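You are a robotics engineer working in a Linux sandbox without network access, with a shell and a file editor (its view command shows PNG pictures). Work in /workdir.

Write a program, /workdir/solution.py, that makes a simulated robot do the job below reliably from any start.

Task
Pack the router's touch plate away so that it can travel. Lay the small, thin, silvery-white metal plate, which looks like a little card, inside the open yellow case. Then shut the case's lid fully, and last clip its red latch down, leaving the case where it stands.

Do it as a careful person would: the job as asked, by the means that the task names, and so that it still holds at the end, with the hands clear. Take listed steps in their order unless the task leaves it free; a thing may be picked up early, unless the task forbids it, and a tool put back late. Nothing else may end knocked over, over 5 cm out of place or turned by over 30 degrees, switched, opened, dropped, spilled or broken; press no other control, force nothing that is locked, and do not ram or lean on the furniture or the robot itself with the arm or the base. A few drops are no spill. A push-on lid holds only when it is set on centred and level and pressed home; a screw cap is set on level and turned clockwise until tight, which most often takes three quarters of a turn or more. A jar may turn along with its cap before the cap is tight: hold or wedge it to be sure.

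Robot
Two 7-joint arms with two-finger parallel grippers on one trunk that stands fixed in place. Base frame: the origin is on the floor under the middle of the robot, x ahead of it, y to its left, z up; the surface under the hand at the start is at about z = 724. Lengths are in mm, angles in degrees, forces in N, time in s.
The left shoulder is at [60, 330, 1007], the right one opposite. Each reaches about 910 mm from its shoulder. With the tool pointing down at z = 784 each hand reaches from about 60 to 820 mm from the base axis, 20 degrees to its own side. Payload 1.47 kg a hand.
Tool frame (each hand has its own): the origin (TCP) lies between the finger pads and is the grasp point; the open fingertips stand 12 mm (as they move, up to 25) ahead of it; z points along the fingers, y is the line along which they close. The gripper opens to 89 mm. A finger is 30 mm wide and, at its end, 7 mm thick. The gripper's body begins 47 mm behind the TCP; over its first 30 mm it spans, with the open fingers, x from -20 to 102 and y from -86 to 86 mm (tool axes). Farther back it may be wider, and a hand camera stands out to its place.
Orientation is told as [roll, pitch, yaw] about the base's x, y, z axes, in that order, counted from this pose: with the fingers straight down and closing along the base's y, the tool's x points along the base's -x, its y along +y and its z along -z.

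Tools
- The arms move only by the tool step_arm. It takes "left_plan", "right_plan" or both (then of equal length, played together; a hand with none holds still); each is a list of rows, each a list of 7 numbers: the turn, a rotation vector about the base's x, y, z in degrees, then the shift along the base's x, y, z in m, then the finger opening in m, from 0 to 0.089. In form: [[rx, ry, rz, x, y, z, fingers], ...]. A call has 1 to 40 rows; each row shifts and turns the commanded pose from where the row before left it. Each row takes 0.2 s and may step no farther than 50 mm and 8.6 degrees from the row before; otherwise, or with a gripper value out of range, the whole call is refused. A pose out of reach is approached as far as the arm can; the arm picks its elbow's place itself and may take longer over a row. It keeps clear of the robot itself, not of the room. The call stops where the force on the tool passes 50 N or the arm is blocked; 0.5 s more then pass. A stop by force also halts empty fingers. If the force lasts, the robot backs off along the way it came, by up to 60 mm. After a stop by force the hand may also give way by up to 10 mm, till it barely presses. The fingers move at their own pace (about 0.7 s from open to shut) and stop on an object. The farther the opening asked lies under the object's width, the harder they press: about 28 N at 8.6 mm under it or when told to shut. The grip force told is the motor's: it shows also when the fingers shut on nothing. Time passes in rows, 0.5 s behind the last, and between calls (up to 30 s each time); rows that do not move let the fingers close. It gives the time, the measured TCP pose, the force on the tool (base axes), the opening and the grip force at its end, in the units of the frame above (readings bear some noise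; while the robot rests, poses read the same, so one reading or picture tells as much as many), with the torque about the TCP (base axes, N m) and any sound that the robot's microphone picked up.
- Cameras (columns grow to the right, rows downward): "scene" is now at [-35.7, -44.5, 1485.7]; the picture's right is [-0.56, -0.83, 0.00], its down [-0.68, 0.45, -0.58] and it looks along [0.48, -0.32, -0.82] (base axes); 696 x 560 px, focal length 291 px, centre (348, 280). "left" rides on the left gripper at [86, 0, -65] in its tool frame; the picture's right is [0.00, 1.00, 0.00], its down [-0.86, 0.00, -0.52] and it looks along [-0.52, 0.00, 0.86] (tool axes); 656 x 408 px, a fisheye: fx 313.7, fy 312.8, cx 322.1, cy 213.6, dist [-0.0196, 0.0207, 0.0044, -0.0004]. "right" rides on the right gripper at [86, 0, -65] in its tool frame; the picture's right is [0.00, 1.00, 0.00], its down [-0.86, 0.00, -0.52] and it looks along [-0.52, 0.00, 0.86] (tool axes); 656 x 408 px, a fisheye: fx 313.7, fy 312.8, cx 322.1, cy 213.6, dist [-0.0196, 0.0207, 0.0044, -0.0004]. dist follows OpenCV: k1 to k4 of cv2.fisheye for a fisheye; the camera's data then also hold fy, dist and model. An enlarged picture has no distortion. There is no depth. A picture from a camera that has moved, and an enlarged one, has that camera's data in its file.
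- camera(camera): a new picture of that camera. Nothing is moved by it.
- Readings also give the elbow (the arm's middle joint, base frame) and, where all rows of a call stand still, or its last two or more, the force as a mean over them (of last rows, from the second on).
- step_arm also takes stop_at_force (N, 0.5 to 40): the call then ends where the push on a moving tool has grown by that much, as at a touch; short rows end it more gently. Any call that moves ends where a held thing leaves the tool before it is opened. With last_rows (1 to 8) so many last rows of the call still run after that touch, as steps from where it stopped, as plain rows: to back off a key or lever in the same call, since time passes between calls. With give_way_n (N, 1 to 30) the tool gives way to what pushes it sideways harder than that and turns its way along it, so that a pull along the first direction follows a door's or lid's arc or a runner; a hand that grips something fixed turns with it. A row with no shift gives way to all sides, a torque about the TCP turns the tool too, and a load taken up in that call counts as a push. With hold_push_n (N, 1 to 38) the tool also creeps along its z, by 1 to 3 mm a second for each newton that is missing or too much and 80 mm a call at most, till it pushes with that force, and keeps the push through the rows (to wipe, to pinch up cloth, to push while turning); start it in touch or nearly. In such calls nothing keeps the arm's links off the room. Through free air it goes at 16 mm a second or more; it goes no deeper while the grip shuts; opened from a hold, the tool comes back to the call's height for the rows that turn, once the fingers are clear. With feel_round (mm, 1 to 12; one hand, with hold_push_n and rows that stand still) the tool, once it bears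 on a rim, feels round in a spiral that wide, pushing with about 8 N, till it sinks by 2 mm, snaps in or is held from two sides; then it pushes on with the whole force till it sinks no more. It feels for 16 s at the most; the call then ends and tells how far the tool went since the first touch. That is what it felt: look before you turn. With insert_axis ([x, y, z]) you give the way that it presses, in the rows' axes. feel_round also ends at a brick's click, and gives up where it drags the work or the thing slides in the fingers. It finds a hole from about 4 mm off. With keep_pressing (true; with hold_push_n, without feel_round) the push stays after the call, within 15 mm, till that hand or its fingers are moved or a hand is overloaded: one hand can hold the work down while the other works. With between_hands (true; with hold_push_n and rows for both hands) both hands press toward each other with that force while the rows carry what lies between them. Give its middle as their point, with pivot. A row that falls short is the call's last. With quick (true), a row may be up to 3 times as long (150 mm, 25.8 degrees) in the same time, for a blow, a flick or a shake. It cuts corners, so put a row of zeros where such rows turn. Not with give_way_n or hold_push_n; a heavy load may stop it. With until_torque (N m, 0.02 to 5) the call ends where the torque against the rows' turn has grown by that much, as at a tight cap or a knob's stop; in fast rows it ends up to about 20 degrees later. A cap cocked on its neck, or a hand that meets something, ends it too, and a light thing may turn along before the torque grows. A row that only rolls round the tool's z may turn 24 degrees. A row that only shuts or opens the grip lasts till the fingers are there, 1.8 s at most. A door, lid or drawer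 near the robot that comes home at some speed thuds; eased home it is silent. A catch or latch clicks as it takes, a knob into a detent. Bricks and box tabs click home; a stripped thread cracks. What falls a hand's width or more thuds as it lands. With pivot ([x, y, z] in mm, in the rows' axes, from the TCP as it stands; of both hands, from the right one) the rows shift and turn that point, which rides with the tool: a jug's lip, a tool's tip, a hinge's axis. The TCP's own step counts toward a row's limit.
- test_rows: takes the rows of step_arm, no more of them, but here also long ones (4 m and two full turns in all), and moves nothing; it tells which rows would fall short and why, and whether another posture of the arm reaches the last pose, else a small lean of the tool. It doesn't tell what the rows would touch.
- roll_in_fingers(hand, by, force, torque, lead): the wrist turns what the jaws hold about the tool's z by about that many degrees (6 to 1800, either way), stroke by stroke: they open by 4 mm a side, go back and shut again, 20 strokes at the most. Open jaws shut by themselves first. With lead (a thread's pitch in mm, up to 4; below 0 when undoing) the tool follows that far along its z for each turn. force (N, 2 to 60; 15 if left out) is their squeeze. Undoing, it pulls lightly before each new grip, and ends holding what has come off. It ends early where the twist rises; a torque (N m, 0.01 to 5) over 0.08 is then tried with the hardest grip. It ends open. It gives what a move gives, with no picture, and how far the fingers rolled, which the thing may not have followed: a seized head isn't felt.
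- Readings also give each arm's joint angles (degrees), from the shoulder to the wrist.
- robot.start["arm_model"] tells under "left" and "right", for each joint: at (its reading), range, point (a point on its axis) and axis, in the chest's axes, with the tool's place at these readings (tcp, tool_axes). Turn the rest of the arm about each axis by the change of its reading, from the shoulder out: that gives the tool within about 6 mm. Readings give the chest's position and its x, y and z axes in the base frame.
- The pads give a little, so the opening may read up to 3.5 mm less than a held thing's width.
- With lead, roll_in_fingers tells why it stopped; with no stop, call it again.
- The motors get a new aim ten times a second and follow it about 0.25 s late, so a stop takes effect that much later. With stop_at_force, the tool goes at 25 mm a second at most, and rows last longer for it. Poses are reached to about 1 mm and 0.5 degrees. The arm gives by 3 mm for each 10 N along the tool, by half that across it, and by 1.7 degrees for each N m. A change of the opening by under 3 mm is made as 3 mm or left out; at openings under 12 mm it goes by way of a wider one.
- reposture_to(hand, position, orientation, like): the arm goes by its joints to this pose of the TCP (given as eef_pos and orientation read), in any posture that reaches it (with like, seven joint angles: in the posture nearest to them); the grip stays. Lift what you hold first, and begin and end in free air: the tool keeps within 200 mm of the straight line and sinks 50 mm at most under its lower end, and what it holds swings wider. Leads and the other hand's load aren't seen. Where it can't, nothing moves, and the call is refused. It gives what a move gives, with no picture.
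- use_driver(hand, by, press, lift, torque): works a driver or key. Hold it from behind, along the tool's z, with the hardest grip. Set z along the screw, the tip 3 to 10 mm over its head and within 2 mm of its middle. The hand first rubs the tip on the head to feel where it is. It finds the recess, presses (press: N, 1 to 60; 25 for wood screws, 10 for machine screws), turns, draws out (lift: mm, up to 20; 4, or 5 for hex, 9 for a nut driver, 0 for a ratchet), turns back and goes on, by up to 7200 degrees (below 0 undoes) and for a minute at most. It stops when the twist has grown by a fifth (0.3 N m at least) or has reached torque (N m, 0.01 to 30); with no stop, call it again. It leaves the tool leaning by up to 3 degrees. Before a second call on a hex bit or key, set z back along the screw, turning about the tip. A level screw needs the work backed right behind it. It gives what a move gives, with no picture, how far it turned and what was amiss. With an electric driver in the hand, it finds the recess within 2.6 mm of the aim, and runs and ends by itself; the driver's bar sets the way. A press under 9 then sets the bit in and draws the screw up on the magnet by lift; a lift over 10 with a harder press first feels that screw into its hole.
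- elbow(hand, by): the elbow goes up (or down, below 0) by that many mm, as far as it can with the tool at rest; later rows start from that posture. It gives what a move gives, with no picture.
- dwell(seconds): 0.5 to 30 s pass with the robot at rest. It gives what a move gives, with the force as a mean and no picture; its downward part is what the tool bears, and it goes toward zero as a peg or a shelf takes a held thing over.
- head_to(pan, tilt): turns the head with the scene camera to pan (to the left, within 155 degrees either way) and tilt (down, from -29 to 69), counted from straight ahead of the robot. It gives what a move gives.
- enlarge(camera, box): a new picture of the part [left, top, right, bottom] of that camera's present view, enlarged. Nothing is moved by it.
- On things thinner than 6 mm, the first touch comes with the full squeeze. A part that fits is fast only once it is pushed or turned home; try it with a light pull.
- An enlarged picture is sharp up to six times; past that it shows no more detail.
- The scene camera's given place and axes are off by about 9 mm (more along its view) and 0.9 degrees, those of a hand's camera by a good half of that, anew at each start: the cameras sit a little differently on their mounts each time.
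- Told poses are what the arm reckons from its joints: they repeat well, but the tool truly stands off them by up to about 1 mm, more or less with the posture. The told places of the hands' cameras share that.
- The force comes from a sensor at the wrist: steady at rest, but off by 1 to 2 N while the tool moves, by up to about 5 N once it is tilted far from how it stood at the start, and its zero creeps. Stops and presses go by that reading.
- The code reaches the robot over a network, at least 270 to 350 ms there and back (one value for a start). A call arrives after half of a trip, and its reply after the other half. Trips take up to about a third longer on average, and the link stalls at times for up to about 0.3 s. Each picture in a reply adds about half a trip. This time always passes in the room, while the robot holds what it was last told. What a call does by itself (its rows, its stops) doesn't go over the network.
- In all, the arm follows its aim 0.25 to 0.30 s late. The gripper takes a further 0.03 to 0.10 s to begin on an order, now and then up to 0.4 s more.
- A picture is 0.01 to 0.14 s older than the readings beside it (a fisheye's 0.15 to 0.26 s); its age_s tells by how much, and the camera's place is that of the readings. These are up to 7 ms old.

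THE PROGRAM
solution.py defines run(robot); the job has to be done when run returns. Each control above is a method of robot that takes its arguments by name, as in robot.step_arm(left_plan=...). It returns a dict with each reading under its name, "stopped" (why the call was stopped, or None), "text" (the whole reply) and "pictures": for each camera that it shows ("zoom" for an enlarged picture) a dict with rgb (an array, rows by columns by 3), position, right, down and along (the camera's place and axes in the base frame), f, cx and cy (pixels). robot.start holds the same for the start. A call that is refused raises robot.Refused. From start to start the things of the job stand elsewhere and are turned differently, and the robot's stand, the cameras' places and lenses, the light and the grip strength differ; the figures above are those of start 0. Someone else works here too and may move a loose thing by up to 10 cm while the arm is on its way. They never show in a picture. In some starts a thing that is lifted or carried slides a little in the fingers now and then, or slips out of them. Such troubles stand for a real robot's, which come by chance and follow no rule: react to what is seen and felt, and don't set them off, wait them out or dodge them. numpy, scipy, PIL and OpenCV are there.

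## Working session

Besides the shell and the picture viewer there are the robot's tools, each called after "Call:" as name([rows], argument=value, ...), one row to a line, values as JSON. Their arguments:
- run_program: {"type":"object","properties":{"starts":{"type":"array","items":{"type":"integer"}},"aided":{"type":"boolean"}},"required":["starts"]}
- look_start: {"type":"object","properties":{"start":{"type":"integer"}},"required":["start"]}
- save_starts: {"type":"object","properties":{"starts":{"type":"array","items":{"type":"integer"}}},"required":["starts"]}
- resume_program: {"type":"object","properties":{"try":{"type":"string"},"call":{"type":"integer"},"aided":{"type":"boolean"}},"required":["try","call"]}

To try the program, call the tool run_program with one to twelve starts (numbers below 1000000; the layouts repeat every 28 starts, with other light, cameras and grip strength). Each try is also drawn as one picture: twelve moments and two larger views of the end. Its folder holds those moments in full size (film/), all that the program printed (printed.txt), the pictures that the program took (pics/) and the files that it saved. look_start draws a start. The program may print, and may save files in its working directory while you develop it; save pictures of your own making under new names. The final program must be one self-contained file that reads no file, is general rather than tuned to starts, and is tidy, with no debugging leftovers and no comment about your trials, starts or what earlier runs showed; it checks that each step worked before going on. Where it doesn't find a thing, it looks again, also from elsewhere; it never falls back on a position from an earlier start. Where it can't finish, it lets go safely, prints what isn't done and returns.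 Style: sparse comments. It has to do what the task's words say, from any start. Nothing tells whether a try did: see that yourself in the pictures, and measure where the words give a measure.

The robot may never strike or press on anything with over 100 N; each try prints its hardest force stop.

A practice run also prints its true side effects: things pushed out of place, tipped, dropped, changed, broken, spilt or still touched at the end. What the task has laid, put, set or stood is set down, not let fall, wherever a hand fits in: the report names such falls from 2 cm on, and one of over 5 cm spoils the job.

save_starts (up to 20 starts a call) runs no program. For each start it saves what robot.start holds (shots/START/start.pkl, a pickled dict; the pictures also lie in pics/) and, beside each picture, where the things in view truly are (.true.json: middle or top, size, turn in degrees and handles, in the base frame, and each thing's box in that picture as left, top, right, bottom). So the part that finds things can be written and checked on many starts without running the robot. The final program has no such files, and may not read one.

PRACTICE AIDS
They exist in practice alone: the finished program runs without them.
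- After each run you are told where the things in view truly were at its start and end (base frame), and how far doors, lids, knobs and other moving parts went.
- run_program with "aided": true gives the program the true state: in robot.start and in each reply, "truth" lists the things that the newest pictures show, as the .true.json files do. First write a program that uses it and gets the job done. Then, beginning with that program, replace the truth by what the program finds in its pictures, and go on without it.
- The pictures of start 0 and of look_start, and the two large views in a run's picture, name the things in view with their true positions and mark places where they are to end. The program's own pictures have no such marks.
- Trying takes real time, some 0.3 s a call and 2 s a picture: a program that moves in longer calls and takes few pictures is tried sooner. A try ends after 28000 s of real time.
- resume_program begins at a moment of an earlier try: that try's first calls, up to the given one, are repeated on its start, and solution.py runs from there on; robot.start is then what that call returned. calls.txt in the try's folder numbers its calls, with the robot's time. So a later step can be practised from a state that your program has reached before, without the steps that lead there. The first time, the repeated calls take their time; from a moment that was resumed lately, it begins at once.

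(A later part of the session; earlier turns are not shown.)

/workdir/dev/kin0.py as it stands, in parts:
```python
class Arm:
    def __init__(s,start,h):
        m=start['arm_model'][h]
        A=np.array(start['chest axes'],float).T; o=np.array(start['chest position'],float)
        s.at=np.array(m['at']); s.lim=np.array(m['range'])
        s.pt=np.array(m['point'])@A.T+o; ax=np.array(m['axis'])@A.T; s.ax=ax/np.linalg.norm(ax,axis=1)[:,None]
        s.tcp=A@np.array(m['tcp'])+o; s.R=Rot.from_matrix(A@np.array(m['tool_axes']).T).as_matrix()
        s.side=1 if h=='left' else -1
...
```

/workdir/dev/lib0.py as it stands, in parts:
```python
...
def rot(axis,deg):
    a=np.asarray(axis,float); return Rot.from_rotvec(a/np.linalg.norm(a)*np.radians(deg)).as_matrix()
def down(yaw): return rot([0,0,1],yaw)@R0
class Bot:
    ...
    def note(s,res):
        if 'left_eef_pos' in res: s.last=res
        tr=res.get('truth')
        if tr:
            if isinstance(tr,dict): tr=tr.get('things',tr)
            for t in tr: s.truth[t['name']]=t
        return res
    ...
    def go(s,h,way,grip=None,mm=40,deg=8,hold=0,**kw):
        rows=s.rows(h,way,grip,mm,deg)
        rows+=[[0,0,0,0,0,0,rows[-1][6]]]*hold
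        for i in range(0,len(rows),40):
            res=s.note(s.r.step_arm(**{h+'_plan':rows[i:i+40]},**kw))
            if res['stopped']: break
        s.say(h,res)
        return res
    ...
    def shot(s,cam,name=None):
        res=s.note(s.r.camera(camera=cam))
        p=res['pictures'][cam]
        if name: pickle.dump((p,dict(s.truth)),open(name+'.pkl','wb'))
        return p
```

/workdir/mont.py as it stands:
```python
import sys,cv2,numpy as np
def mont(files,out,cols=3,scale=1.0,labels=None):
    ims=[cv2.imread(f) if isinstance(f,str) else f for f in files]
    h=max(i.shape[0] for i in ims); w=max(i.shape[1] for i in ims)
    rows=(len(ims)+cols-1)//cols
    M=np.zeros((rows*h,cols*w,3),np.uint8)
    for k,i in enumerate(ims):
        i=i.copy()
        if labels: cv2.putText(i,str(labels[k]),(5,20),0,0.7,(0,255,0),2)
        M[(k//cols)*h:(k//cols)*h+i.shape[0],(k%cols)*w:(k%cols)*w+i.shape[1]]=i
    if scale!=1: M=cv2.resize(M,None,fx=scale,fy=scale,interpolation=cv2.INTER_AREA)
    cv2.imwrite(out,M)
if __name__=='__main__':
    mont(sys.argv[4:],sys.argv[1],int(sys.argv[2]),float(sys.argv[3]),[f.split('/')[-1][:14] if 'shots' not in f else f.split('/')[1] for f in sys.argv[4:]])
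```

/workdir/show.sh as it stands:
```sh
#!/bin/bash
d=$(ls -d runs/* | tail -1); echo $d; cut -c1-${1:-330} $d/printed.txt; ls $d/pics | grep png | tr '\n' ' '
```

```bash
cd /workdir && ./show.sh; cat $(ls -d runs/* | tail -1)/calls.txt | tail -3
```

```text
runs/005_start0
repose left [ 15. -34.   0. 126.   0.  88.  15.] 0.0
t=3.7 left p=[349.9, 250.1, 1100.3] o=[0.2, 0.0, 179.9] F=[-0.1, -0.1, 0.1] T=[0.03, -0.03, -0.01] w=88.9 g=0.2 J=[14.3, -33.9, 0.7, 125.5, 0.6, 88.4, 14.7] stop=None []
repose right [ 42.  -7.   0. 111.   0.  76.   4.] 0.0
t=7.5 right p=[391.4, -33.8, 1049.6] o=[0.2, 0.1, -142.1] F=[0.0, 0.1, 0.0] T=[-0.01, 0.01, 0.0] w=88.9 g=0.1 J=[41.5, -6.9, 0.4, 111.0, -0.1, 75.9, 4.0] stop=None []
t=10.0 right p=[392.8, -34.2, 800.0] o=[-0.2, -0.2, -142.2] F=[0.1, -0.1, 0.1] T=[0.01, 0.01, 0.0] w=39.9 g=0.1 J=[39.9, 11.6, 1.7, 133.4, -0.2, 35.2, 3.9] stop=None []
t=12.0 right p=[391.5, -34.0, 755.9] o=[0.1, 0.2, -141.7] F=[0.1, 0.2, 0.0] T=[-0.03, 0.01, 0.0] w=39.9 g=0.1 J=[40.1, 17.8, 1.5, 134.5, -1.3, 27.5, 4.5] stop=None []
t=14.8 right p=[392.1, -33.6, 748.4] o=[0.1, 0.2, -141.7] F=[0.2, 0.2, 0.4] T=[-0.02, 0.02, 0.0] w=39.9 g=0.0 J=[42.2, 19.1, -0.4, 134.3, 0.0, 26.3, 3.6] stop=stopped in row 10 (right hand): the force on the tool changed by as much as was asked; the commanded pose now lies on the row's line, as far along as the tool got []
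t=15.9 right p=[391.6, -33.6, 749.3] o=[0.1, 0.2, -141.7] F=[0.0, 0.2, 0.2] T=[-0.02, 0.01, 0.0] w=39.9 g=0.1 J=[42.3, 18.9, -0.4, 134.4, 0.0, 26.4, 3.6] stop=None []
t=17.7 right p=[391.6, -33.6, 749.3] o=[0.1, 0.2, -141.7] F=[0.0, 0.2, 0.2] T=[-0.01, 0.01, 0.01] w=24.8 g=25.6 J=[42.2, 19.0, -0.4, 134.4, 0.0, 26.5, 3.6] stop=None []
t=19.9 right p=[392.6, -33.9, 808.6] o=[0.1, 0.3, -141.7] F=[-0.1, 0.1, -0.3] T=[-0.01, -0.01, 0.0] w=24.8 g=25.6 J=[41.9, 10.2, -0.2, 133.6, -0.2, 35.9, 3.6] stop=None []
{'name': 'aluminium touch plate', 'centre': [393.0, -34.0, 785.0], 'size': [60.0, 25.0, 3.0], 'yaw': 38.0, 'tilt': 0, 'foot_top_z': [783.0, 786.0]}
t=26.1 right p=[380.3, -246.1, 987.6] o=[-0.1, -0.2, 66.6] F=[-0.3, 0.2, -0.1] T=[-0.04, -0.03, 0.0] w=24.8 g=25.5 J=[10.9, -28.3, 3.2, 140.2, 1.8, 67.9, 126.4] stop=None []
t=29.5 right p=[380.4, -246.7, 767.2] o=[0.1, -0.1, 67.3] F=[-0.1, 0.3, 0.1] T=[-0.05, 0.0, 0.0] w=24.8 g=25.6 J=[10.6, -0.2, 4.0, 157.5, 0.3, 22.7, 127.0] stop=None []
t=33.6 right p=[381.4, -246.3, 753.5] o=[0.1, -0.1, 67.3] F=[0.0, 0.1, 0.3] T=[-0.02, -0.01, 0.02] w=24.8 g=25.2 J=[10.6, 3.1, 3.9, 157.3, -0.3, 19.6, 127.4] stop=stopped in row 16 (right hand): the force on the tool changed by as much as was asked; the commanded pose now lies on the row's line, as far along as the tool got []
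t=34.6 right p=[381.3, -246.4, 754.3] o=[0.1, -0.1, 67.3] F=[-0.1, 0.2, -0.1] T=[-0.03, -0.01, 0.01] w=24.8 g=25.6 J=[10.6, 2.8, 3.9, 157.3, -0.2, 19.8, 127.4] stop=None []
t=36.3 right p=[381.3, -246.4, 754.3] o=[0.1, -0.1, 67.3] F=[-0.1, 0.4, 0.1] T=[-0.05, -0.02, 0.0] w=36.0 g=0.1 J=[10.6, 2.8, 3.9, 157.3, -0.2, 19.8, 127.4] stop=None []
t=38.2 right p=[380.6, -246.2, 873.5] o=[0.0, -0.2, 67.3] F=[-0.1, 0.3, -0.1] T=[-0.04, -0.01, 0.0] w=36.0 g=0.1 J=[10.5, -19.1, 4.1, 152.8, 2.0, 46.2, 125.7] stop=None []
{'name': 'aluminium touch plate', 'centre': [381.0, -246.0, 729.0], 'size': [60.0, 25.0, 3.0], 'yaw': -113.0, 'tilt': 0, 'foot_top_z': [728.0, 731.0]}
t=40.6 right p=[379.8, -246.1, 1047.3] o=[0.1, -0.1, 67.3] F=[0.4, 0.0, -0.2] T=[0.0, 0.06, 0.0] w=0.0 g=22.4 J=[11.0, -29.1, 2.9, 130.9, 1.5, 78.2, 125.8] stop=None []
repose left [22. 47.  0. 90. 75. 76. 45.] 0.0
t=43.3 left p=[528.0, -92.2, 840.2] o=[-0.4, -69.5, -112.7] F=[0.7, 0.2, 3.0] T=[0.26, -0.22, -0.02] w=88.9 g=0.1 J=[22.5, 46.6, -0.4, 89.7, 75.2, 76.1, 45.6] stop=None []
000_left.png 000_right.png 000_scene.png 005_right.png 011_right.png 014_right.png 017_right.png 024_right.png 028_left.png 20 40.6 s step_arm
21 43.3 s reposture_to
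22 43.6 s camera
```

```bash
cd /workdir && R=runs/005_start0/pics; python3 mont.py tmp/b.png 3 1 $R/005_right.png $R/011_right.png $R/014_right.png $R/017_right.png $R/024_right.png $R/028_left.png
```

```text
(no output)
```

View /workdir/tmp/b.png

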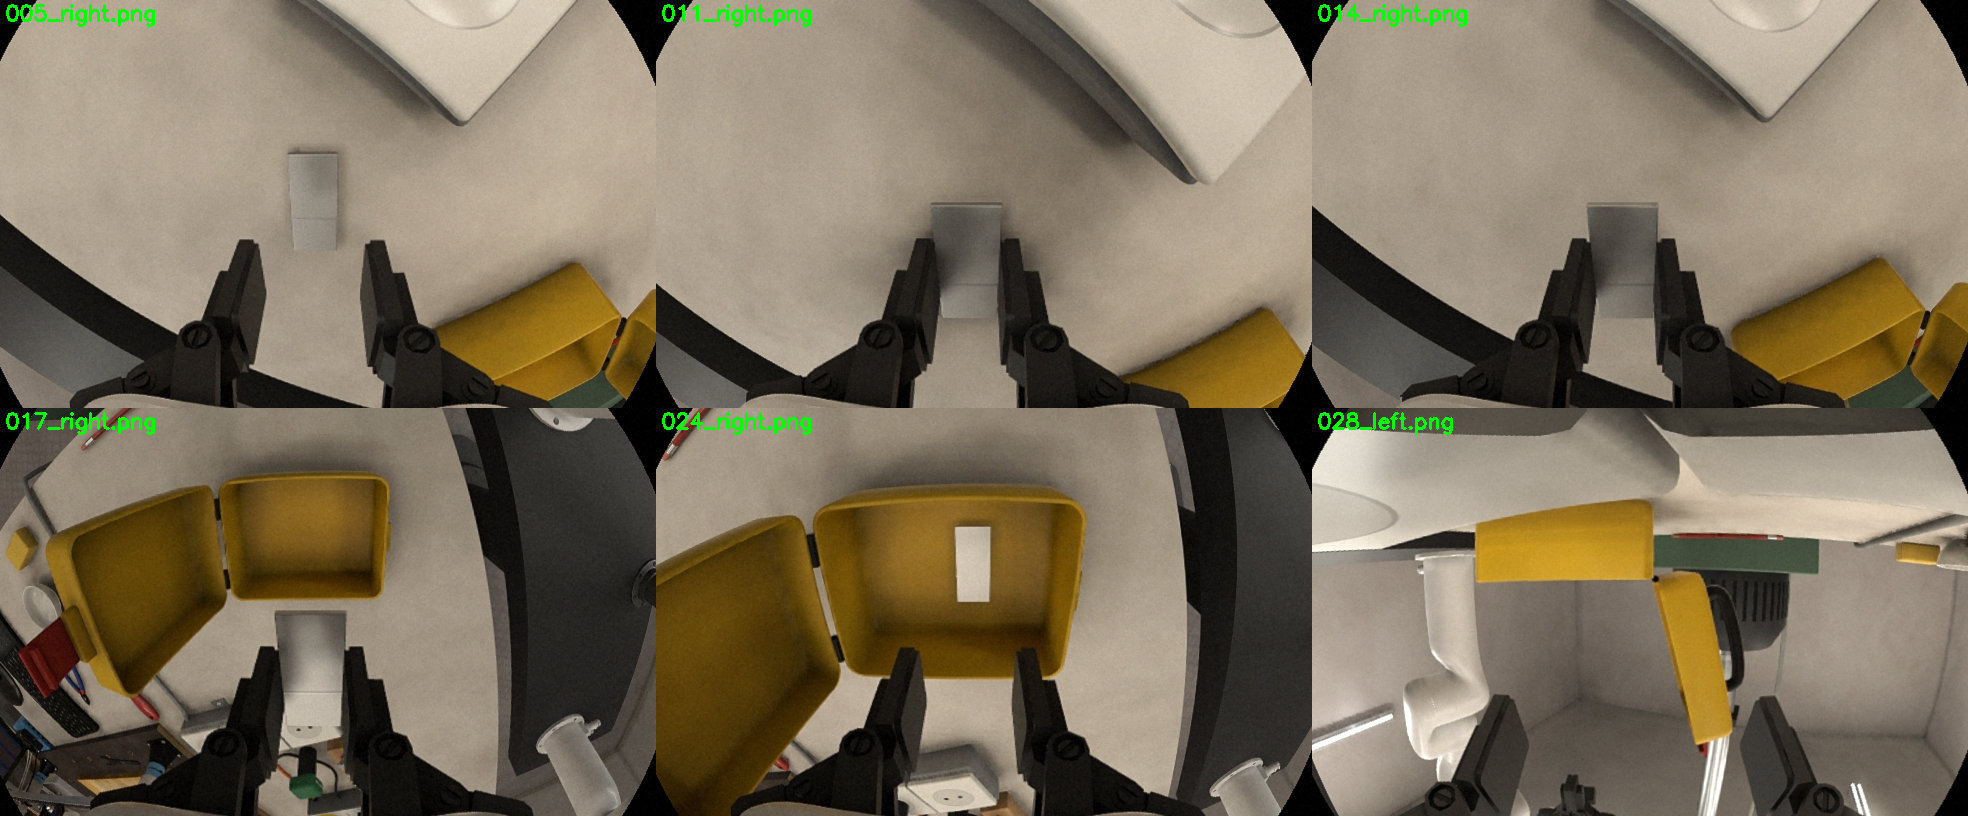

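```bash
cd /workdir && cat > dev/viz.py <<'E'
import numpy as np, cv2, pickle, json
from scipy.spatial.transform import Rotation as Rot
def project(pic,P):
    d=np.asarray(P,float)-pic['position']
    x,y,z=d@np.array(pic['right']),d@np.array(pic['down']),d@np.array(pic['along'])
    if pic.get('model')=='fisheye':
        r=np.hypot(x,y); th=np.arctan2(r,z); k=pic['dist']; t2=th*th
        s=th*(1+t2*(k[0]+t2*(k[1]+t2*(k[2]+t2*k[3]))))/np.maximum(r,1e-9)
        return np.stack([pic['cx']+pic['f']*x*s,pic['cy']+pic['fy']*y*s],-1)
    z=np.maximum(z,1e-6)
    return np.stack([pic['cx']+pic['f']*x/z,pic['cy']+pic['f']*y/z],-1)
def plane(pic,o,e1,e2,r1,r2,k=3,grid=20):
    a=np.arange(r1[0],r1[1],1/k); b=np.arange(r2[1],r2[0],-1/k)
    P=o+a[None,:,None]*e1+b[:,None,None]*e2
    uv=project(pic,P).astype(np.float32)
    im=cv2.remap(pic['rgb'][...,::-1].copy(),uv[...,0],uv[...,1],cv2.INTER_CUBIC)
    if grid:
        ov=im.copy()
        for x in range(int(np.ceil(r1[0]/grid))*grid,r1[1],grid):
            c=int((x-r1[0])*k); cv2.line(ov,(c,0),(c,im.shape[0]),(255,255,0),1); cv2.putText(im,str(x),(c+1,12),0,0.4,(255,0,0),1);cv2.putText(ov,str(x),(c+1,12),0,0.4,(255,0,0),1)
        for y in range(int(np.ceil(r2[0]/grid))*grid,r2[1],grid):
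            c=int((r2[1]-y)*k); cv2.line(ov,(0,c),(im.shape[1],c),(255,255,0),1); cv2.putText(im,str(y),(1,c-1),0,0.4,(255,0,0),1);cv2.putText(ov,str(y),(1,c-1),0,0.4,(255,0,0),1)
        im=cv2.addWeighted(im,0.65,ov,0.35,0)
    return im
def loadpic(png):
    p=json.load(open(png[:-4]+'.json')); p={k:(np.array(v) if isinstance(v,list) else v) for k,v in p.items()}
    p['rgb']=cv2.imread(png)[...,::-1].copy(); return p
def frame(C,yaw):
    u=np.array([np.cos(np.radians(yaw)),np.sin(np.radians(yaw)),0]); return np.array(C,float),u,np.cross([0,0,1],u),np.array([0,0,1.])
E
python3 - <<'E'
import sys; sys.path.insert(0,'dev')
from viz import *
from mont import mont
p=loadpic('runs/005_start0/pics/028_left.png')
C,u,v,Z=frame([394,-252,724],157)
H=C-77*u+63*Z
a=-0.2588*u+0.9659*Z; b=-0.9659*u-0.2588*Z
mont([plane(p,C-60*v,u,Z,(-180,100),(-10,260)),plane(p,H-60*v,a,b,(-20,220),(-30,90)),plane(p,H-6*v,a,b,(-20,220),(-30,90))],'tmp/a.png',2)
E
```

```text
(no output)
```

View /workdir/tmp/a.png

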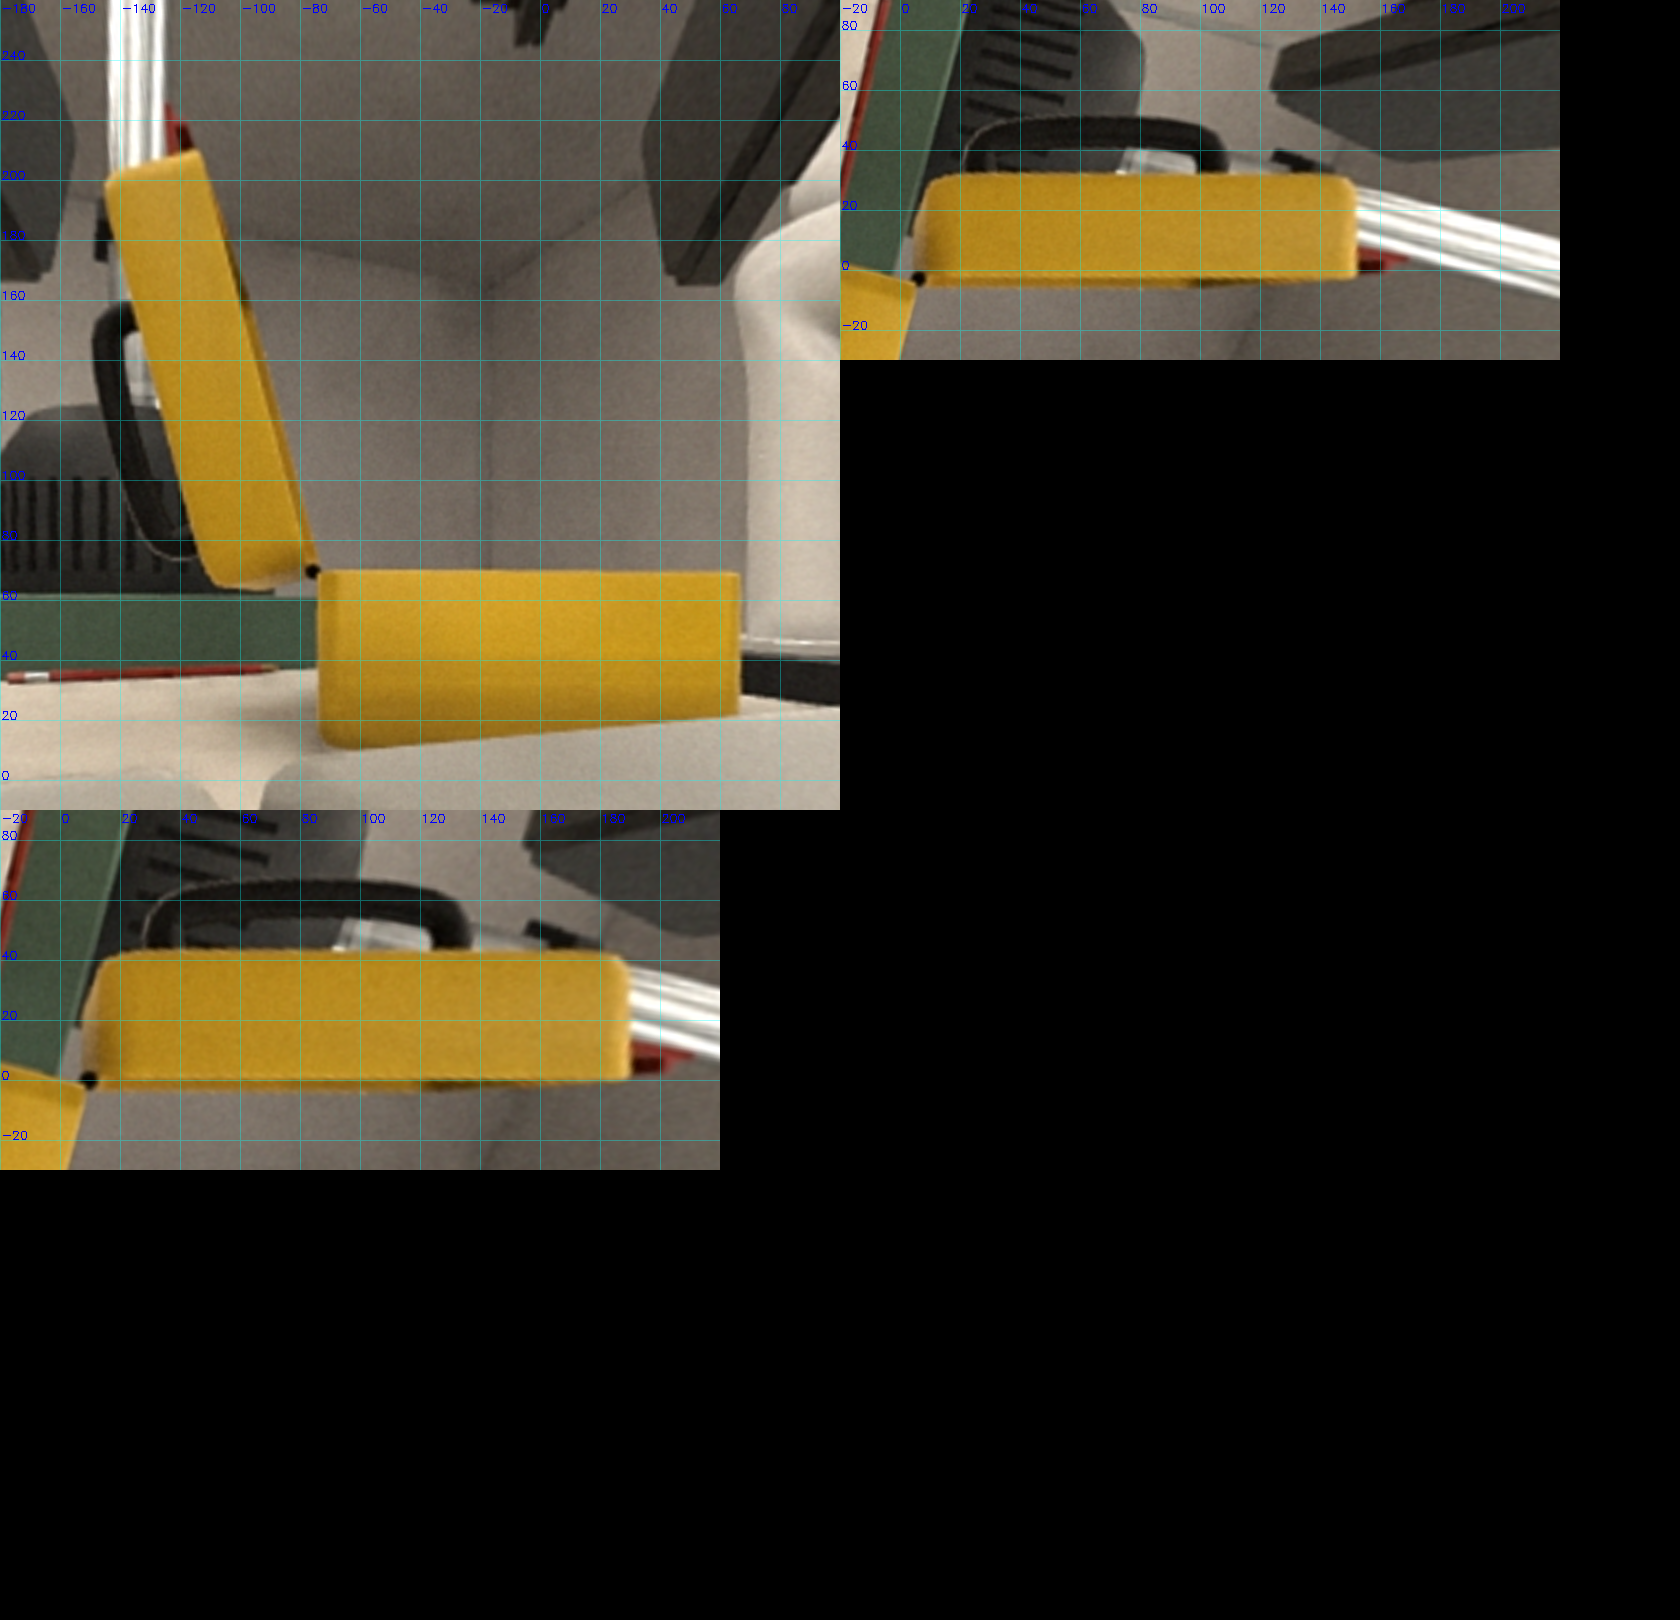

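```bash
cd /workdir && cat > dev/e3.py <<'E'
def run(robot):
    b=Bot(robot)
    T=b.truth
    C=np.array([394,-252,724.]); yaw=157
    u=rot([0,0,1],yaw)@[1,0,0]; v=np.cross([0,0,1],u); Z=np.array([0,0,1.])
    H=C-77*u+63*Z
    def st(): print('   lid',T['tool case lid']['now'],'latch',T['red case latch']['now'],'case',T['yellow tool case']['centre'],T['yellow tool case']['yaw'],T['yellow tool case']['tilt'])
    def lid(a,bb,th):
        t=np.radians(th); return H+a*(np.cos(t)*u+np.sin(t)*Z)+bb*(-np.sin(t)*u+np.cos(t)*Z)
    b.go('left',[(C-v*230+Z*160,None)])
    R=down(yaw)
    p0=lid(125,35,90)-15*u+24*Z
    b.go('right',[(C+Z*320,R),(p0-55*u+Z*120,R)],grip=40)
    b.go('right',[(p0-55*u,R)])
    b.shot('left'); st()
    for d in (35,30,25,20,10,0):
        b.go('right',[(p0-d*u,R)],mm=3); st()
    b.shot('left')
    for th in (85,80,70,60,50,40,30,20,10,5):
        b.go('right',[(lid(125,35,th)-15*u+24*Z,R)],mm=4); st()
        if th in(60,30,5): b.shot('left')
E
cat dev/lib0.py dev/kin0.py dev/e3.py > solution.py
```

```text
(no output)
```

Call:
resume_program(try="runs/005_start0", call=22, aided=true)

```text
start 0: the program ran to its end; ended at 83 s after 24 calls; force stops 0; side effects: none; picture: runs/006_start0/film.png
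truly, at the start (base frame, mm): aluminium touch plate middle [392.0, -34.0, 725.0], turned 38.0 degrees; yellow case top [394.0, -252.0, 728.0], turned 157.0 degrees; tool case lid middle [512.0, -302.0, 853.0], turned to 105.0 degrees (shut 0.0, open 105.0); red case latch middle [519.0, -304.0, 956.0], turned to 80.0 degrees (shut 0.0, open 80.0); blast gate middle [447.0, -760.0, 1152.0], slid to 0.0 (shut 0.0, open 68.0); control box plug middle [600.0, 0.0, 774.0], turned 180.0 degrees; orange-ringed surfacing router bit middle [495.0, 110.0, 755.0], turned 180.0 degrees; yellow tool case middle [391.0, -251.0, 755.0], turned 157.0 degrees; green-ringed dovetail router bit middle [495.0, 140.0, 757.0], turned 180.0 degrees; stick battery middle [565.0, 115.0, 770.0], turned -90.0 degrees
truly, at the end (base frame, mm): tool case lid middle [390.0, -250.0, 820.0], turned to -0.0 degrees (shut 0.0, open 105.0); red case latch middle [297.0, -210.0, 799.0], turned to 77.7 degrees (shut 0.0, open 80.0); yellow tool case middle [387.0, -249.0, 755.0], turned 157.0 degrees; control box plug middle [600.0, 0.0, 774.0], turned -180.0 degrees; orange-ringed surfacing router bit middle [495.0, 110.0, 755.0], turned 180.0 degrees; stick battery middle [565.0, 115.0, 770.0], turned -90.0 degrees; green-ringed dovetail router bit middle [495.0, 140.0, 757.0], turned 180.0 degrees; blue-ringed ball router bit middle [495.0, 170.0, 760.0], turned 180.0 degrees; beech bit block middle [495.0, 170.0, 739.0], turned 180.0 degrees; control box cord middle [576.0, 156.0, 740.0]; yellow-ringed vee router bit middle [495.0, 200.0, 759.0], turned 180.0 degrees; red-ringed straight router bit middle [495.0, 230.0, 761.0], turned 180.0 degrees; pencil middle [510.0, -476.0, 728.0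], turned 180.0 degrees; oil brush middle [790.0, -175.0, 732.0], turned -90.0 degrees; program dial middle [536.0, 324.0, 788.0], turned to 0.0 degrees (shut 0.0, open 180.0); emergency stop middle [616.0, 325.0, 800.0], slid to 0.0 (shut 0.0, open 8.0)
truly, parts that move: tool case lid turns from 0 (shut) to 105 (open) degrees: 105 at the start, -0 to 105 on the way, -0 at the end; red case latch turns from 0 (shut) to 80 (open) degrees: 80 at the start, 77.7 to 80 on the way, 77.7 at the end; blast gate slides from 0 (shut) to 68 (open) mm: 0 at the start, 0 to 0 on the way, 0 at the end; program dial turns from 0 (shut) to 180 (open) degrees: 0 at the start, 0 to 0 on the way, 0 at the end; Reset button slides from 0 (shut) to 3 (open) mm: -0 at the start, -0 to -0 on the way, -0 at the end; Probe button slides from 0 (shut) to 3 (open) mm: -0 at the start, -0 to -0 on the way, -0 at the end; Hold button slides from 0 (shut) to 3 (open) mm: -0 at the start, -0 to -0 on the way, -0 at the end; Park button slides from 0 (shut) to 3 (open) mm: -0 at the start, -0 to -0 on the way, -0 at the end
1, 0.2, 157.1] F=[0.4, -0.3, 0.1] T=[-0.01, 0.02, 0.0] w=39.9 g=0.0 J=[23.7, -1.6, -19.9, 123.9, -0.9, 57.4, 27.2] stop=None []
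   lid 91.2 latch 80.0 case [387.0, -249.0, 755.0] 157.0 0
t=63.5 right p=[500.6, -297.5, 937.9] o=[0.0, -0.2, 157.1] F=[0.5, 0.0, -0.2] T=[-0.03, 0.01, 0.0] w=39.9 g=0.1 J=[23.9, -3.5, -19.4, 125.6, -1.2, 57.9, 28.0] stop=None []
   lid 86.2 latch 80.0 case [387.0, -249.0, 755.0] 157.0 0
t=65.0 right p=[490.2, -293.0, 941.1] o=[0.1, 0.3, 157.1] F=[0.2, 0.1, 0.0] T=[-0.03, 0.01, 0.0] w=39.9 g=0.0 J=[24.2, -6.0, -18.7, 127.8, -2.5, 57.7, 29.8] stop=None []
   lid 81.2 latch 80.0 case [387.0, -249.0, 755.0] 157.0 0
t=67.1 right p=[470.1, -283.7, 940.2] o=[0.0, -0.1, 157.1] F=[0.2, 0.0, 0.0] T=[-0.01, 0.01, -0.01] w=39.9 g=0.1 J=[24.5, -9.4, -17.4, 131.2, -3.2, 57.9, 32.0] stop=None []
   lid 71.2 latch 80.0 case [387.0, -249.0, 755.0] 157.0 0
t=69.2 right p=[449.3, -276.1, 936.3] o=[0.0, -0.1, 156.5] F=[0.1, 0.2, -0.2] T=[-0.03, 0.02, 0.0] w=39.9 g=0.0 J=[24.7, -13.0, -16.0, 135.4, -4.1, 57.3, 34.7] stop=None []
   lid 60.9 latch 80.0 case [387.0, -249.0, 755.0] 157.0 0
t=71.8 right p=[429.3, -266.6, 928.9] o=[0.0, -0.1, 157.0] F=[0.1, 0.1, -0.2] T=[-0.01, 0.01, 0.0] w=39.9 g=0.0 J=[28.0, -16.3, -17.4, 139.5, -5.7, 56.4, 37.4] stop=None []
   lid -0.0 latch 77.7 case [387.0, -249.0, 755.0] 157.0 0
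t=73.9 right p=[411.2, -259.7, 918.2] o=[0.2, 0.4, 157.0] F=[0.2, 0.2, 0.2] T=[-0.02, 0.01, 0.0] w=39.9 g=0.1 J=[28.0, -19.0, -15.8, 143.9, -6.7, 54.4, 39.9] stop=None []
   lid -0.0 latch 77.7 case [387.0, -249.0, 755.0] 157.0 0
t=75.9 right p=[395.3, -252.6, 904.5] o=[0.0, -0.1, 157.0] F=[0.2, 0.1, 0.0] T=[-0.01, 0.02, 0.0] w=39.9 g=0.0 J=[28.2, -20.4, -14.8, 147.5, -6.4, 52.5, 41.2] stop=None []
   lid -0.0 latch 77.7 case [387.0, -249.0, 755.0] 157.0 0
t=78.5 right p=[381.6, -246.1, 886.3] o=[0.1, -0.1, 157.0] F=[0.0, 0.1, -0.3] T=[-0.03, 0.01, 0.0] w=39.9 g=0.1 J=[28.4, -20.8, -13.8, 151.3, -6.4, 49.3, 42.6] stop=None []
   lid -0.0 latch 77.7 case [387.0, -249.0, 755.0] 157.0 0
t=80.6 right p=[370.3, -242.2, 866.7] o=[0.1, -0.1, 157.0] F=[0.1, 0.1, 0.0] T=[-0.02, 0.01, 0.0] w=39.9 g=0.1 J=[28.6, -20.4, -13.1, 154.7, -6.3, 45.5, 43.7] stop=None []
   lid -0.0 latch 77.7 case [387.0, -249.0, 755.0] 157.0 0
t=82.1 right p=[367.1, -241.1, 856.7] o=[-0.4, -0.1, 157.0] F=[0.1, 0.2, 0.0] T=[-0.03, 0.02, 0.01] w=39.9 g=0.0 J=[28.7, -19.8, -13.2, 156.3, -6.0, 43.0, 43.6] stop=None []
   lid -0.0 latch 77.7 case [387.0, -249.0, 755.0] 157.0 0
```

```bash
cd /workdir && ./show.sh 130; cat $(ls -d runs/* | tail -1)/calls.txt | tail -3
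```

```text
runs/006_start0
t=45.4 left p=[482.9, -38.5, 881.9] o=[-0.4, -70.1, -112.5] F=[0.2, 0.3, -0.6] T=[-0.11, 0.04, 0.01] w=88.9 g=0.0 J=[19.6, 32.3, -
t=49.9 right p=[561.3, -323.1, 1056.0] o=[-0.1, -0.1, 156.7] F=[-0.2, 0.2, -0.1] T=[-0.04, -0.02, -0.01] w=39.9 g=0.1 J=[22.5, 4.7
t=51.6 right p=[561.7, -323.5, 935.9] o=[0.1, 0.1, 157.3] F=[0.1, 0.2, 0.1] T=[-0.04, 0.01, 0.0] w=39.9 g=0.1 J=[21.6, 8.3, -21.7,
   lid 105.0 latch 80.0 case [391.0, -251.0, 755.0] 157.0 0
t=54.4 right p=[542.7, -314.5, 936.0] o=[0.1, 0.2, 157.2] F=[1.0, -0.3, 0.7] T=[-0.02, 0.02, 0.0] w=39.9 g=0.2 J=[22.6, 4.4, -21.2
   lid 103.8 latch 80.0 case [389.0, -250.0, 755.0] 157.0 0
t=55.6 right p=[538.4, -313.1, 936.0] o=[-0.4, -0.3, 156.8] F=[0.7, -0.4, 0.3] T=[-0.02, 0.01, 0.03] w=39.9 g=0.5 J=[22.6, 3.8, -2
   lid 102.3 latch 80.0 case [388.0, -250.0, 755.0] 157.0 0
t=56.9 right p=[534.7, -311.6, 936.5] o=[0.2, 0.2, 156.8] F=[0.8, -0.4, 0.4] T=[-0.03, 0.03, 0.03] w=39.9 g=0.8 J=[22.9, 2.9, -20.
   lid 100.9 latch 80.0 case [388.0, -250.0, 755.0] 157.0 0
t=58.2 right p=[528.7, -309.0, 935.3] o=[0.2, 0.1, 156.8] F=[0.7, -0.3, 0.0] T=[-0.03, 0.04, 0.0] w=39.9 g=0.1 J=[23.2, 1.9, -20.7
   lid 98.5 latch 80.0 case [388.0, -249.0, 755.0] 157.0 0
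t=59.9 right p=[520.3, -305.6, 936.5] o=[-0.5, -0.2, 157.2] F=[0.5, -0.1, 0.1] T=[-0.03, 0.02, -0.01] w=39.9 g=0.0 J=[23.3, 0.2, -
   lid 95.0 latch 80.0 case [387.0, -249.0, 755.0] 157.0 0
t=61.5 right p=[511.3, -301.4, 936.4] o=[0.1, 0.2, 157.1] F=[0.4, -0.3, 0.1] T=[-0.01, 0.02, 0.0] w=39.9 g=0.0 J=[23.7, -1.6, -19.
   lid 91.2 latch 80.0 case [387.0, -249.0, 755.0] 157.0 0
t=63.5 right p=[500.6, -297.5, 937.9] o=[0.0, -0.2, 157.1] F=[0.5, 0.0, -0.2] T=[-0.03, 0.01, 0.0] w=39.9 g=0.1 J=[23.9, -3.5, -19
   lid 86.2 latch 80.0 case [387.0, -249.0, 755.0] 157.0 0
t=65.0 right p=[490.2, -293.0, 941.1] o=[0.1, 0.3, 157.1] F=[0.2, 0.1, 0.0] T=[-0.03, 0.01, 0.0] w=39.9 g=0.0 J=[24.2, -6.0, -18.7
   lid 81.2 latch 80.0 case [387.0, -249.0, 755.0] 157.0 0
t=67.1 right p=[470.1, -283.7, 940.2] o=[0.0, -0.1, 157.1] F=[0.2, 0.0, 0.0] T=[-0.01, 0.01, -0.01] w=39.9 g=0.1 J=[24.5, -9.4, -1
   lid 71.2 latch 80.0 case [387.0, -249.0, 755.0] 157.0 0
t=69.2 right p=[449.3, -276.1, 936.3] o=[0.0, -0.1, 156.5] F=[0.1, 0.2, -0.2] T=[-0.03, 0.02, 0.0] w=39.9 g=0.0 J=[24.7, -13.0, -1
   lid 60.9 latch 80.0 case [387.0, -249.0, 755.0] 157.0 0
t=71.8 right p=[429.3, -266.6, 928.9] o=[0.0, -0.1, 157.0] F=[0.1, 0.1, -0.2] T=[-0.01, 0.01, 0.0] w=39.9 g=0.0 J=[28.0, -16.3, -1
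   lid -0.0 latch 77.7 case [387.0, -249.0, 755.0] 157.0 0
t=73.9 right p=[411.2, -259.7, 918.2] o=[0.2, 0.4, 157.0] F=[0.2, 0.2, 0.2] T=[-0.02, 0.01, 0.0] w=39.9 g=0.1 J=[28.0, -19.0, -15.
   lid -0.0 latch 77.7 case [387.0, -249.0, 755.0] 157.0 0
t=75.9 right p=[395.3, -252.6, 904.5] o=[0.0, -0.1, 157.0] F=[0.2, 0.1, 0.0] T=[-0.01, 0.02, 0.0] w=39.9 g=0.0 J=[28.2, -20.4, -14
   lid -0.0 latch 77.7 case [387.0, -249.0, 755.0] 157.0 0
t=78.5 right p=[381.6, -246.1, 886.3] o=[0.1, -0.1, 157.0] F=[0.0, 0.1, -0.3] T=[-0.03, 0.01, 0.0] w=39.9 g=0.1 J=[28.4, -20.8, -1
   lid -0.0 latch 77.7 case [387.0, -249.0, 755.0] 157.0 0
t=80.6 right p=[370.3, -242.2, 866.7] o=[0.1, -0.1, 157.0] F=[0.1, 0.1, 0.0] T=[-0.02, 0.01, 0.0] w=39.9 g=0.1 J=[28.6, -20.4, -13
   lid -0.0 latch 77.7 case [387.0, -249.0, 755.0] 157.0 0
t=82.1 right p=[367.1, -241.1, 856.7] o=[-0.4, -0.1, 157.0] F=[0.1, 0.2, 0.0] T=[-0.03, 0.02, 0.01] w=39.9 g=0.0 J=[28.7, -19.8, -
   lid -0.0 latch 77.7 case [387.0, -249.0, 755.0] 157.0 0
029_left.png 034_left.png 043_left.png 049_left.png 054_left.png 059_left.png 44 80.6 s step_arm
45 82.1 s step_arm
46 82.5 s camera
```

```bash
cd /workdir && grep -i -o "stop=.*" runs/006_start0/printed.txt | sort | uniq -c; R=runs/006_start0/pics; python3 - <<'E'
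import sys; sys.path.insert(0,'dev')
from viz import *
from mont import mont
R='runs/006_start0/pics/'
mont([cv2.imread(R+n+'_left.png')[::-1,::-1].copy() for n in ('034','043','049','059')],'tmp/a.png',2)
E
cat > dev/e4.py <<'E'
def run(robot):
    b=Bot(robot)
    T=b.truth
    C=np.array([390,-250,724.]); yaw=157
    u=rot([0,0,1],yaw)@[1,0,0]; v=np.cross([0,0,1],u); Z=np.array([0,0,1.])
    L=C+79.5*u+75*Z
    def st(): print('   lid',T['tool case lid']['now'],'latch',T['red case latch']['now'],'case',T['yellow tool case']['centre'],T['yellow tool case']['yaw'],T['yellow tool case']['tilt'],[l for l in b.last['text'].split('\n') if 'sound' in l or 'click' in l])
    b.go('left',[(C-v*190+u*90+Z*160,None)])
    R=down(yaw-90)
    b.go('right',[(C+Z*200,None),(L+Z*120+u*40,R)],grip=0)
    b.shot('right');b.shot('left'); st()
    b.note(robot.enlarge(camera='left',box=[250,120,400,250]))
    for du,dz in ((34,20),(34,5),(34,0),(34,-5),(34,-10),(33,-15),(31,-20),(28,-25),(24,-30),(20,-34),(18,-34),(16,-34),(14,-34),(12,-34),(10,-34),(8,-34)):
        b.go('right',[(L+du*u+(dz+24.5)*Z,R)],mm=3 if dz<20 else 20); st()
        if (du,dz) in((33,-15),(20,-34),(8,-34)):  b.shot('left'); b.note(robot.enlarge(camera='left',box=[250,120,400,250]))
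E
cat dev/lib0.py dev/kin0.py dev/e4.py > solution.py
```

```text
     19 stop=None []
```

Call:
resume_program(try="runs/006_start0", call=46, aided=true)

```text
start 0: the program ran to its end; ended at 113 s after 27 calls; force stops 0; side effects: yellow case lid is still touched; picture: runs/007_start0/film.png
truly, at the start (base frame, mm): aluminium touch plate middle [392.0, -34.0, 725.0], turned 38.0 degrees; yellow case top [394.0, -252.0, 728.0], turned 157.0 degrees; tool case lid middle [512.0, -302.0, 853.0], turned to 105.0 degrees (shut 0.0, open 105.0); red case latch middle [519.0, -304.0, 956.0], turned to 80.0 degrees (shut 0.0, open 80.0); blast gate middle [447.0, -760.0, 1152.0], slid to 0.0 (shut 0.0, open 68.0); control box plug middle [600.0, 0.0, 774.0], turned 180.0 degrees; orange-ringed surfacing router bit middle [495.0, 110.0, 755.0], turned 180.0 degrees; yellow tool case middle [391.0, -251.0, 755.0], turned 157.0 degrees; green-ringed dovetail router bit middle [495.0, 140.0, 757.0], turned 180.0 degrees; stick battery middle [565.0, 115.0, 770.0], turned -90.0 degrees
truly, at the end (base frame, mm): tool case lid middle [410.0, -258.0, 820.0], turned to -0.0 degrees (shut 0.0, open 105.0); red case latch middle [327.0, -223.0, 781.0], turned to 20.1 degrees (shut 0.0, open 80.0); yellow tool case middle [407.0, -257.0, 755.0], turned 157.0 degrees; green-ringed dovetail router bit middle [495.0, 140.0, 757.0], turned 180.0 degrees; control box plug middle [600.0, 0.0, 774.0], turned -180.0 degrees; blue-ringed ball router bit middle [495.0, 170.0, 760.0], turned 180.0 degrees; beech bit block middle [495.0, 170.0, 739.0], turned 180.0 degrees; yellow-ringed vee router bit middle [495.0, 200.0, 759.0], turned 180.0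 degrees; control box cord middle [576.0, 156.0, 740.0]; red-ringed straight router bit middle [495.0, 230.0, 761.0], turned 180.0 degrees; router plug middle [686.0, 0.0, 774.0], turned 180.0 degrees; pencil middle [510.0, -476.0, 728.0], turned 180.0 degrees; Reset button middle [520.0, 372.0, 782.0], slid to -0.0 (shut 0.0, open 3.0); extractor switch middle [288.0, -645.0, 665.0], slid to -0.0 (shut 0.0, open 30.0)
truly, parts that move: tool case lid turns from 0 (shut) to 105 (open) degrees: 105 at the start, -0 to 105 on the way, -0 at the end; red case latch turns from 0 (shut) to 80 (open) degrees: 80 at the start, 20.1 to 80 on the way, 20.1 at the end; blast gate slides from 0 (shut) to 68 (open) mm: 0 at the start, 0 to 0 on the way, 0 at the end; program dial turns from 0 (shut) to 180 (open) degrees: 0 at the start, 0 to 0 on the way, 0 at the end; Reset button slides from 0 (shut) to 3 (open) mm: -0 at the start, -0 to -0 on the way, -0 at the end; extractor switch slides from 0 (shut) to 30 (open) mm: -0 at the start, -0 to -0 on the way, -0 at the end
0 g=22.3 J=[15.6, -25.6, 16.5, 170.4, 12.6, 34.7, 132.9] stop=None []
   lid -0.0 latch 51.6 case [387.0, -249.0, 755.0] 157.0 0 []
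t=100.7 right p=[288.6, -207.3, 803.8] o=[0.1, 0.3, 66.7] F=[-0.3, 0.4, 0.1] T=[0.0, 0.02, 0.01] w=0.0 g=22.6 J=[14.6, -23.6, 16.8, 170.0, 11.9, 33.6, 133.4] stop=None []
   lid -0.0 latch 39.2 case [387.0, -249.0, 755.0] 157.0 0 []
t=102.0 right p=[290.5, -208.0, 798.1] o=[0.0, -0.2, 67.2] F=[-0.4, 0.6, 0.3] T=[-0.07, 0.01, 0.0] w=0.0 g=22.6 J=[14.5, -22.0, 16.5, 170.4, 12.1, 31.3, 132.3] stop=None []
   lid -0.0 latch 27.0 case [387.0, -249.0, 755.0] 157.0 0 []
t=103.4 right p=[295.2, -209.8, 793.9] o=[-0.1, 0.0, 66.9] F=[-0.4, 0.0, 0.1] T=[-0.01, 0.0, 0.01] w=0.0 g=22.0 J=[13.4, -20.0, 16.8, 169.8, 11.2, 29.8, 132.6] stop=None []
   lid -0.0 latch 22.8 case [392.0, -251.0, 755.0] 157.0 0 []
t=104.7 right p=[299.2, -210.0, 791.1] o=[-0.5, -0.1, 66.9] F=[-1.0, 1.0, 3.5] T=[-0.11, -0.11, 0.01] w=0.0 g=23.2 J=[12.8, -18.6, 16.9, 169.5, 10.6, 28.4, 132.7] stop=None []
   lid -0.0 latch 20.5 case [395.0, -252.0, 755.0] 157.0 0 []
t=106.9 right p=[300.8, -211.3, 791.4] o=[-0.1, 0.1, 67.0] F=[-1.1, 0.7, 6.9] T=[-0.18, -0.22, 0.0] w=0.0 g=22.6 J=[12.5, -18.2, 16.6, 169.0, 10.4, 28.9, 132.3] stop=None []
   lid -0.0 latch 20.4 case [397.0, -253.0, 755.0] 157.0 0 []
t=108.0 right p=[302.7, -212.2, 790.8] o=[-0.4, 0.1, 66.9] F=[-2.2, 1.4, 10.5] T=[-0.26, -0.37, 0.01] w=0.0 g=22.9 J=[12.1, -18.0, 16.7, 169.0, 10.0, 28.4, 132.4] stop=None []
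   lid -0.0 latch 20.4 case [399.0, -254.0, 755.0] 157.0 0 []
t=109.0 right p=[304.9, -213.0, 791.3] o=[-0.3, -0.4, 67.0] F=[-2.4, 2.2, 13.3] T=[-0.34, -0.45, 0.01] w=0.0 g=22.7 J=[12.1, -17.8, 16.1, 168.9, 10.4, 28.1, 131.3] stop=None []
   lid -0.0 latch 20.4 case [401.0, -255.0, 755.0] 157.0 0 []
t=110.1 right p=[305.9, -214.1, 791.0] o=[-0.4, 0.0, 67.0] F=[-4.1, 2.5, 18.0] T=[-0.43, -0.65, -0.03] w=0.0 g=22.7 J=[11.7, -17.5, 16.4, 168.6, 9.6, 28.3, 131.9] stop=None []
   lid -0.0 latch 20.4 case [402.0, -256.0, 755.0] 157.0 0 []
t=111.2 right p=[308.0, -214.8, 790.9] o=[-0.6, 0.0, 67.0] F=[-4.9, 2.4, 20.0] T=[-0.45, -0.72, -0.03] w=0.0 g=22.2 J=[11.4, -17.2, 16.3, 168.5, 9.2, 28.0, 131.9] stop=None []
   lid -0.0 latch 20.2 case [404.0, -257.0, 755.0] 157.0 0 []
t=112.2 right p=[311.0, -215.0, 791.1] o=[-0.3, 0.1, 67.0] F=[-4.7, 1.0, 24.9] T=[-0.49, -0.87, -0.05] w=0.0 g=22.7 J=[11.0, -16.4, 16.1, 167.7, 8.9, 28.2, 131.6] stop=None []
   lid -0.0 latch 20.1 case [407.0, -257.0, 755.0] 157.0 0 []
```

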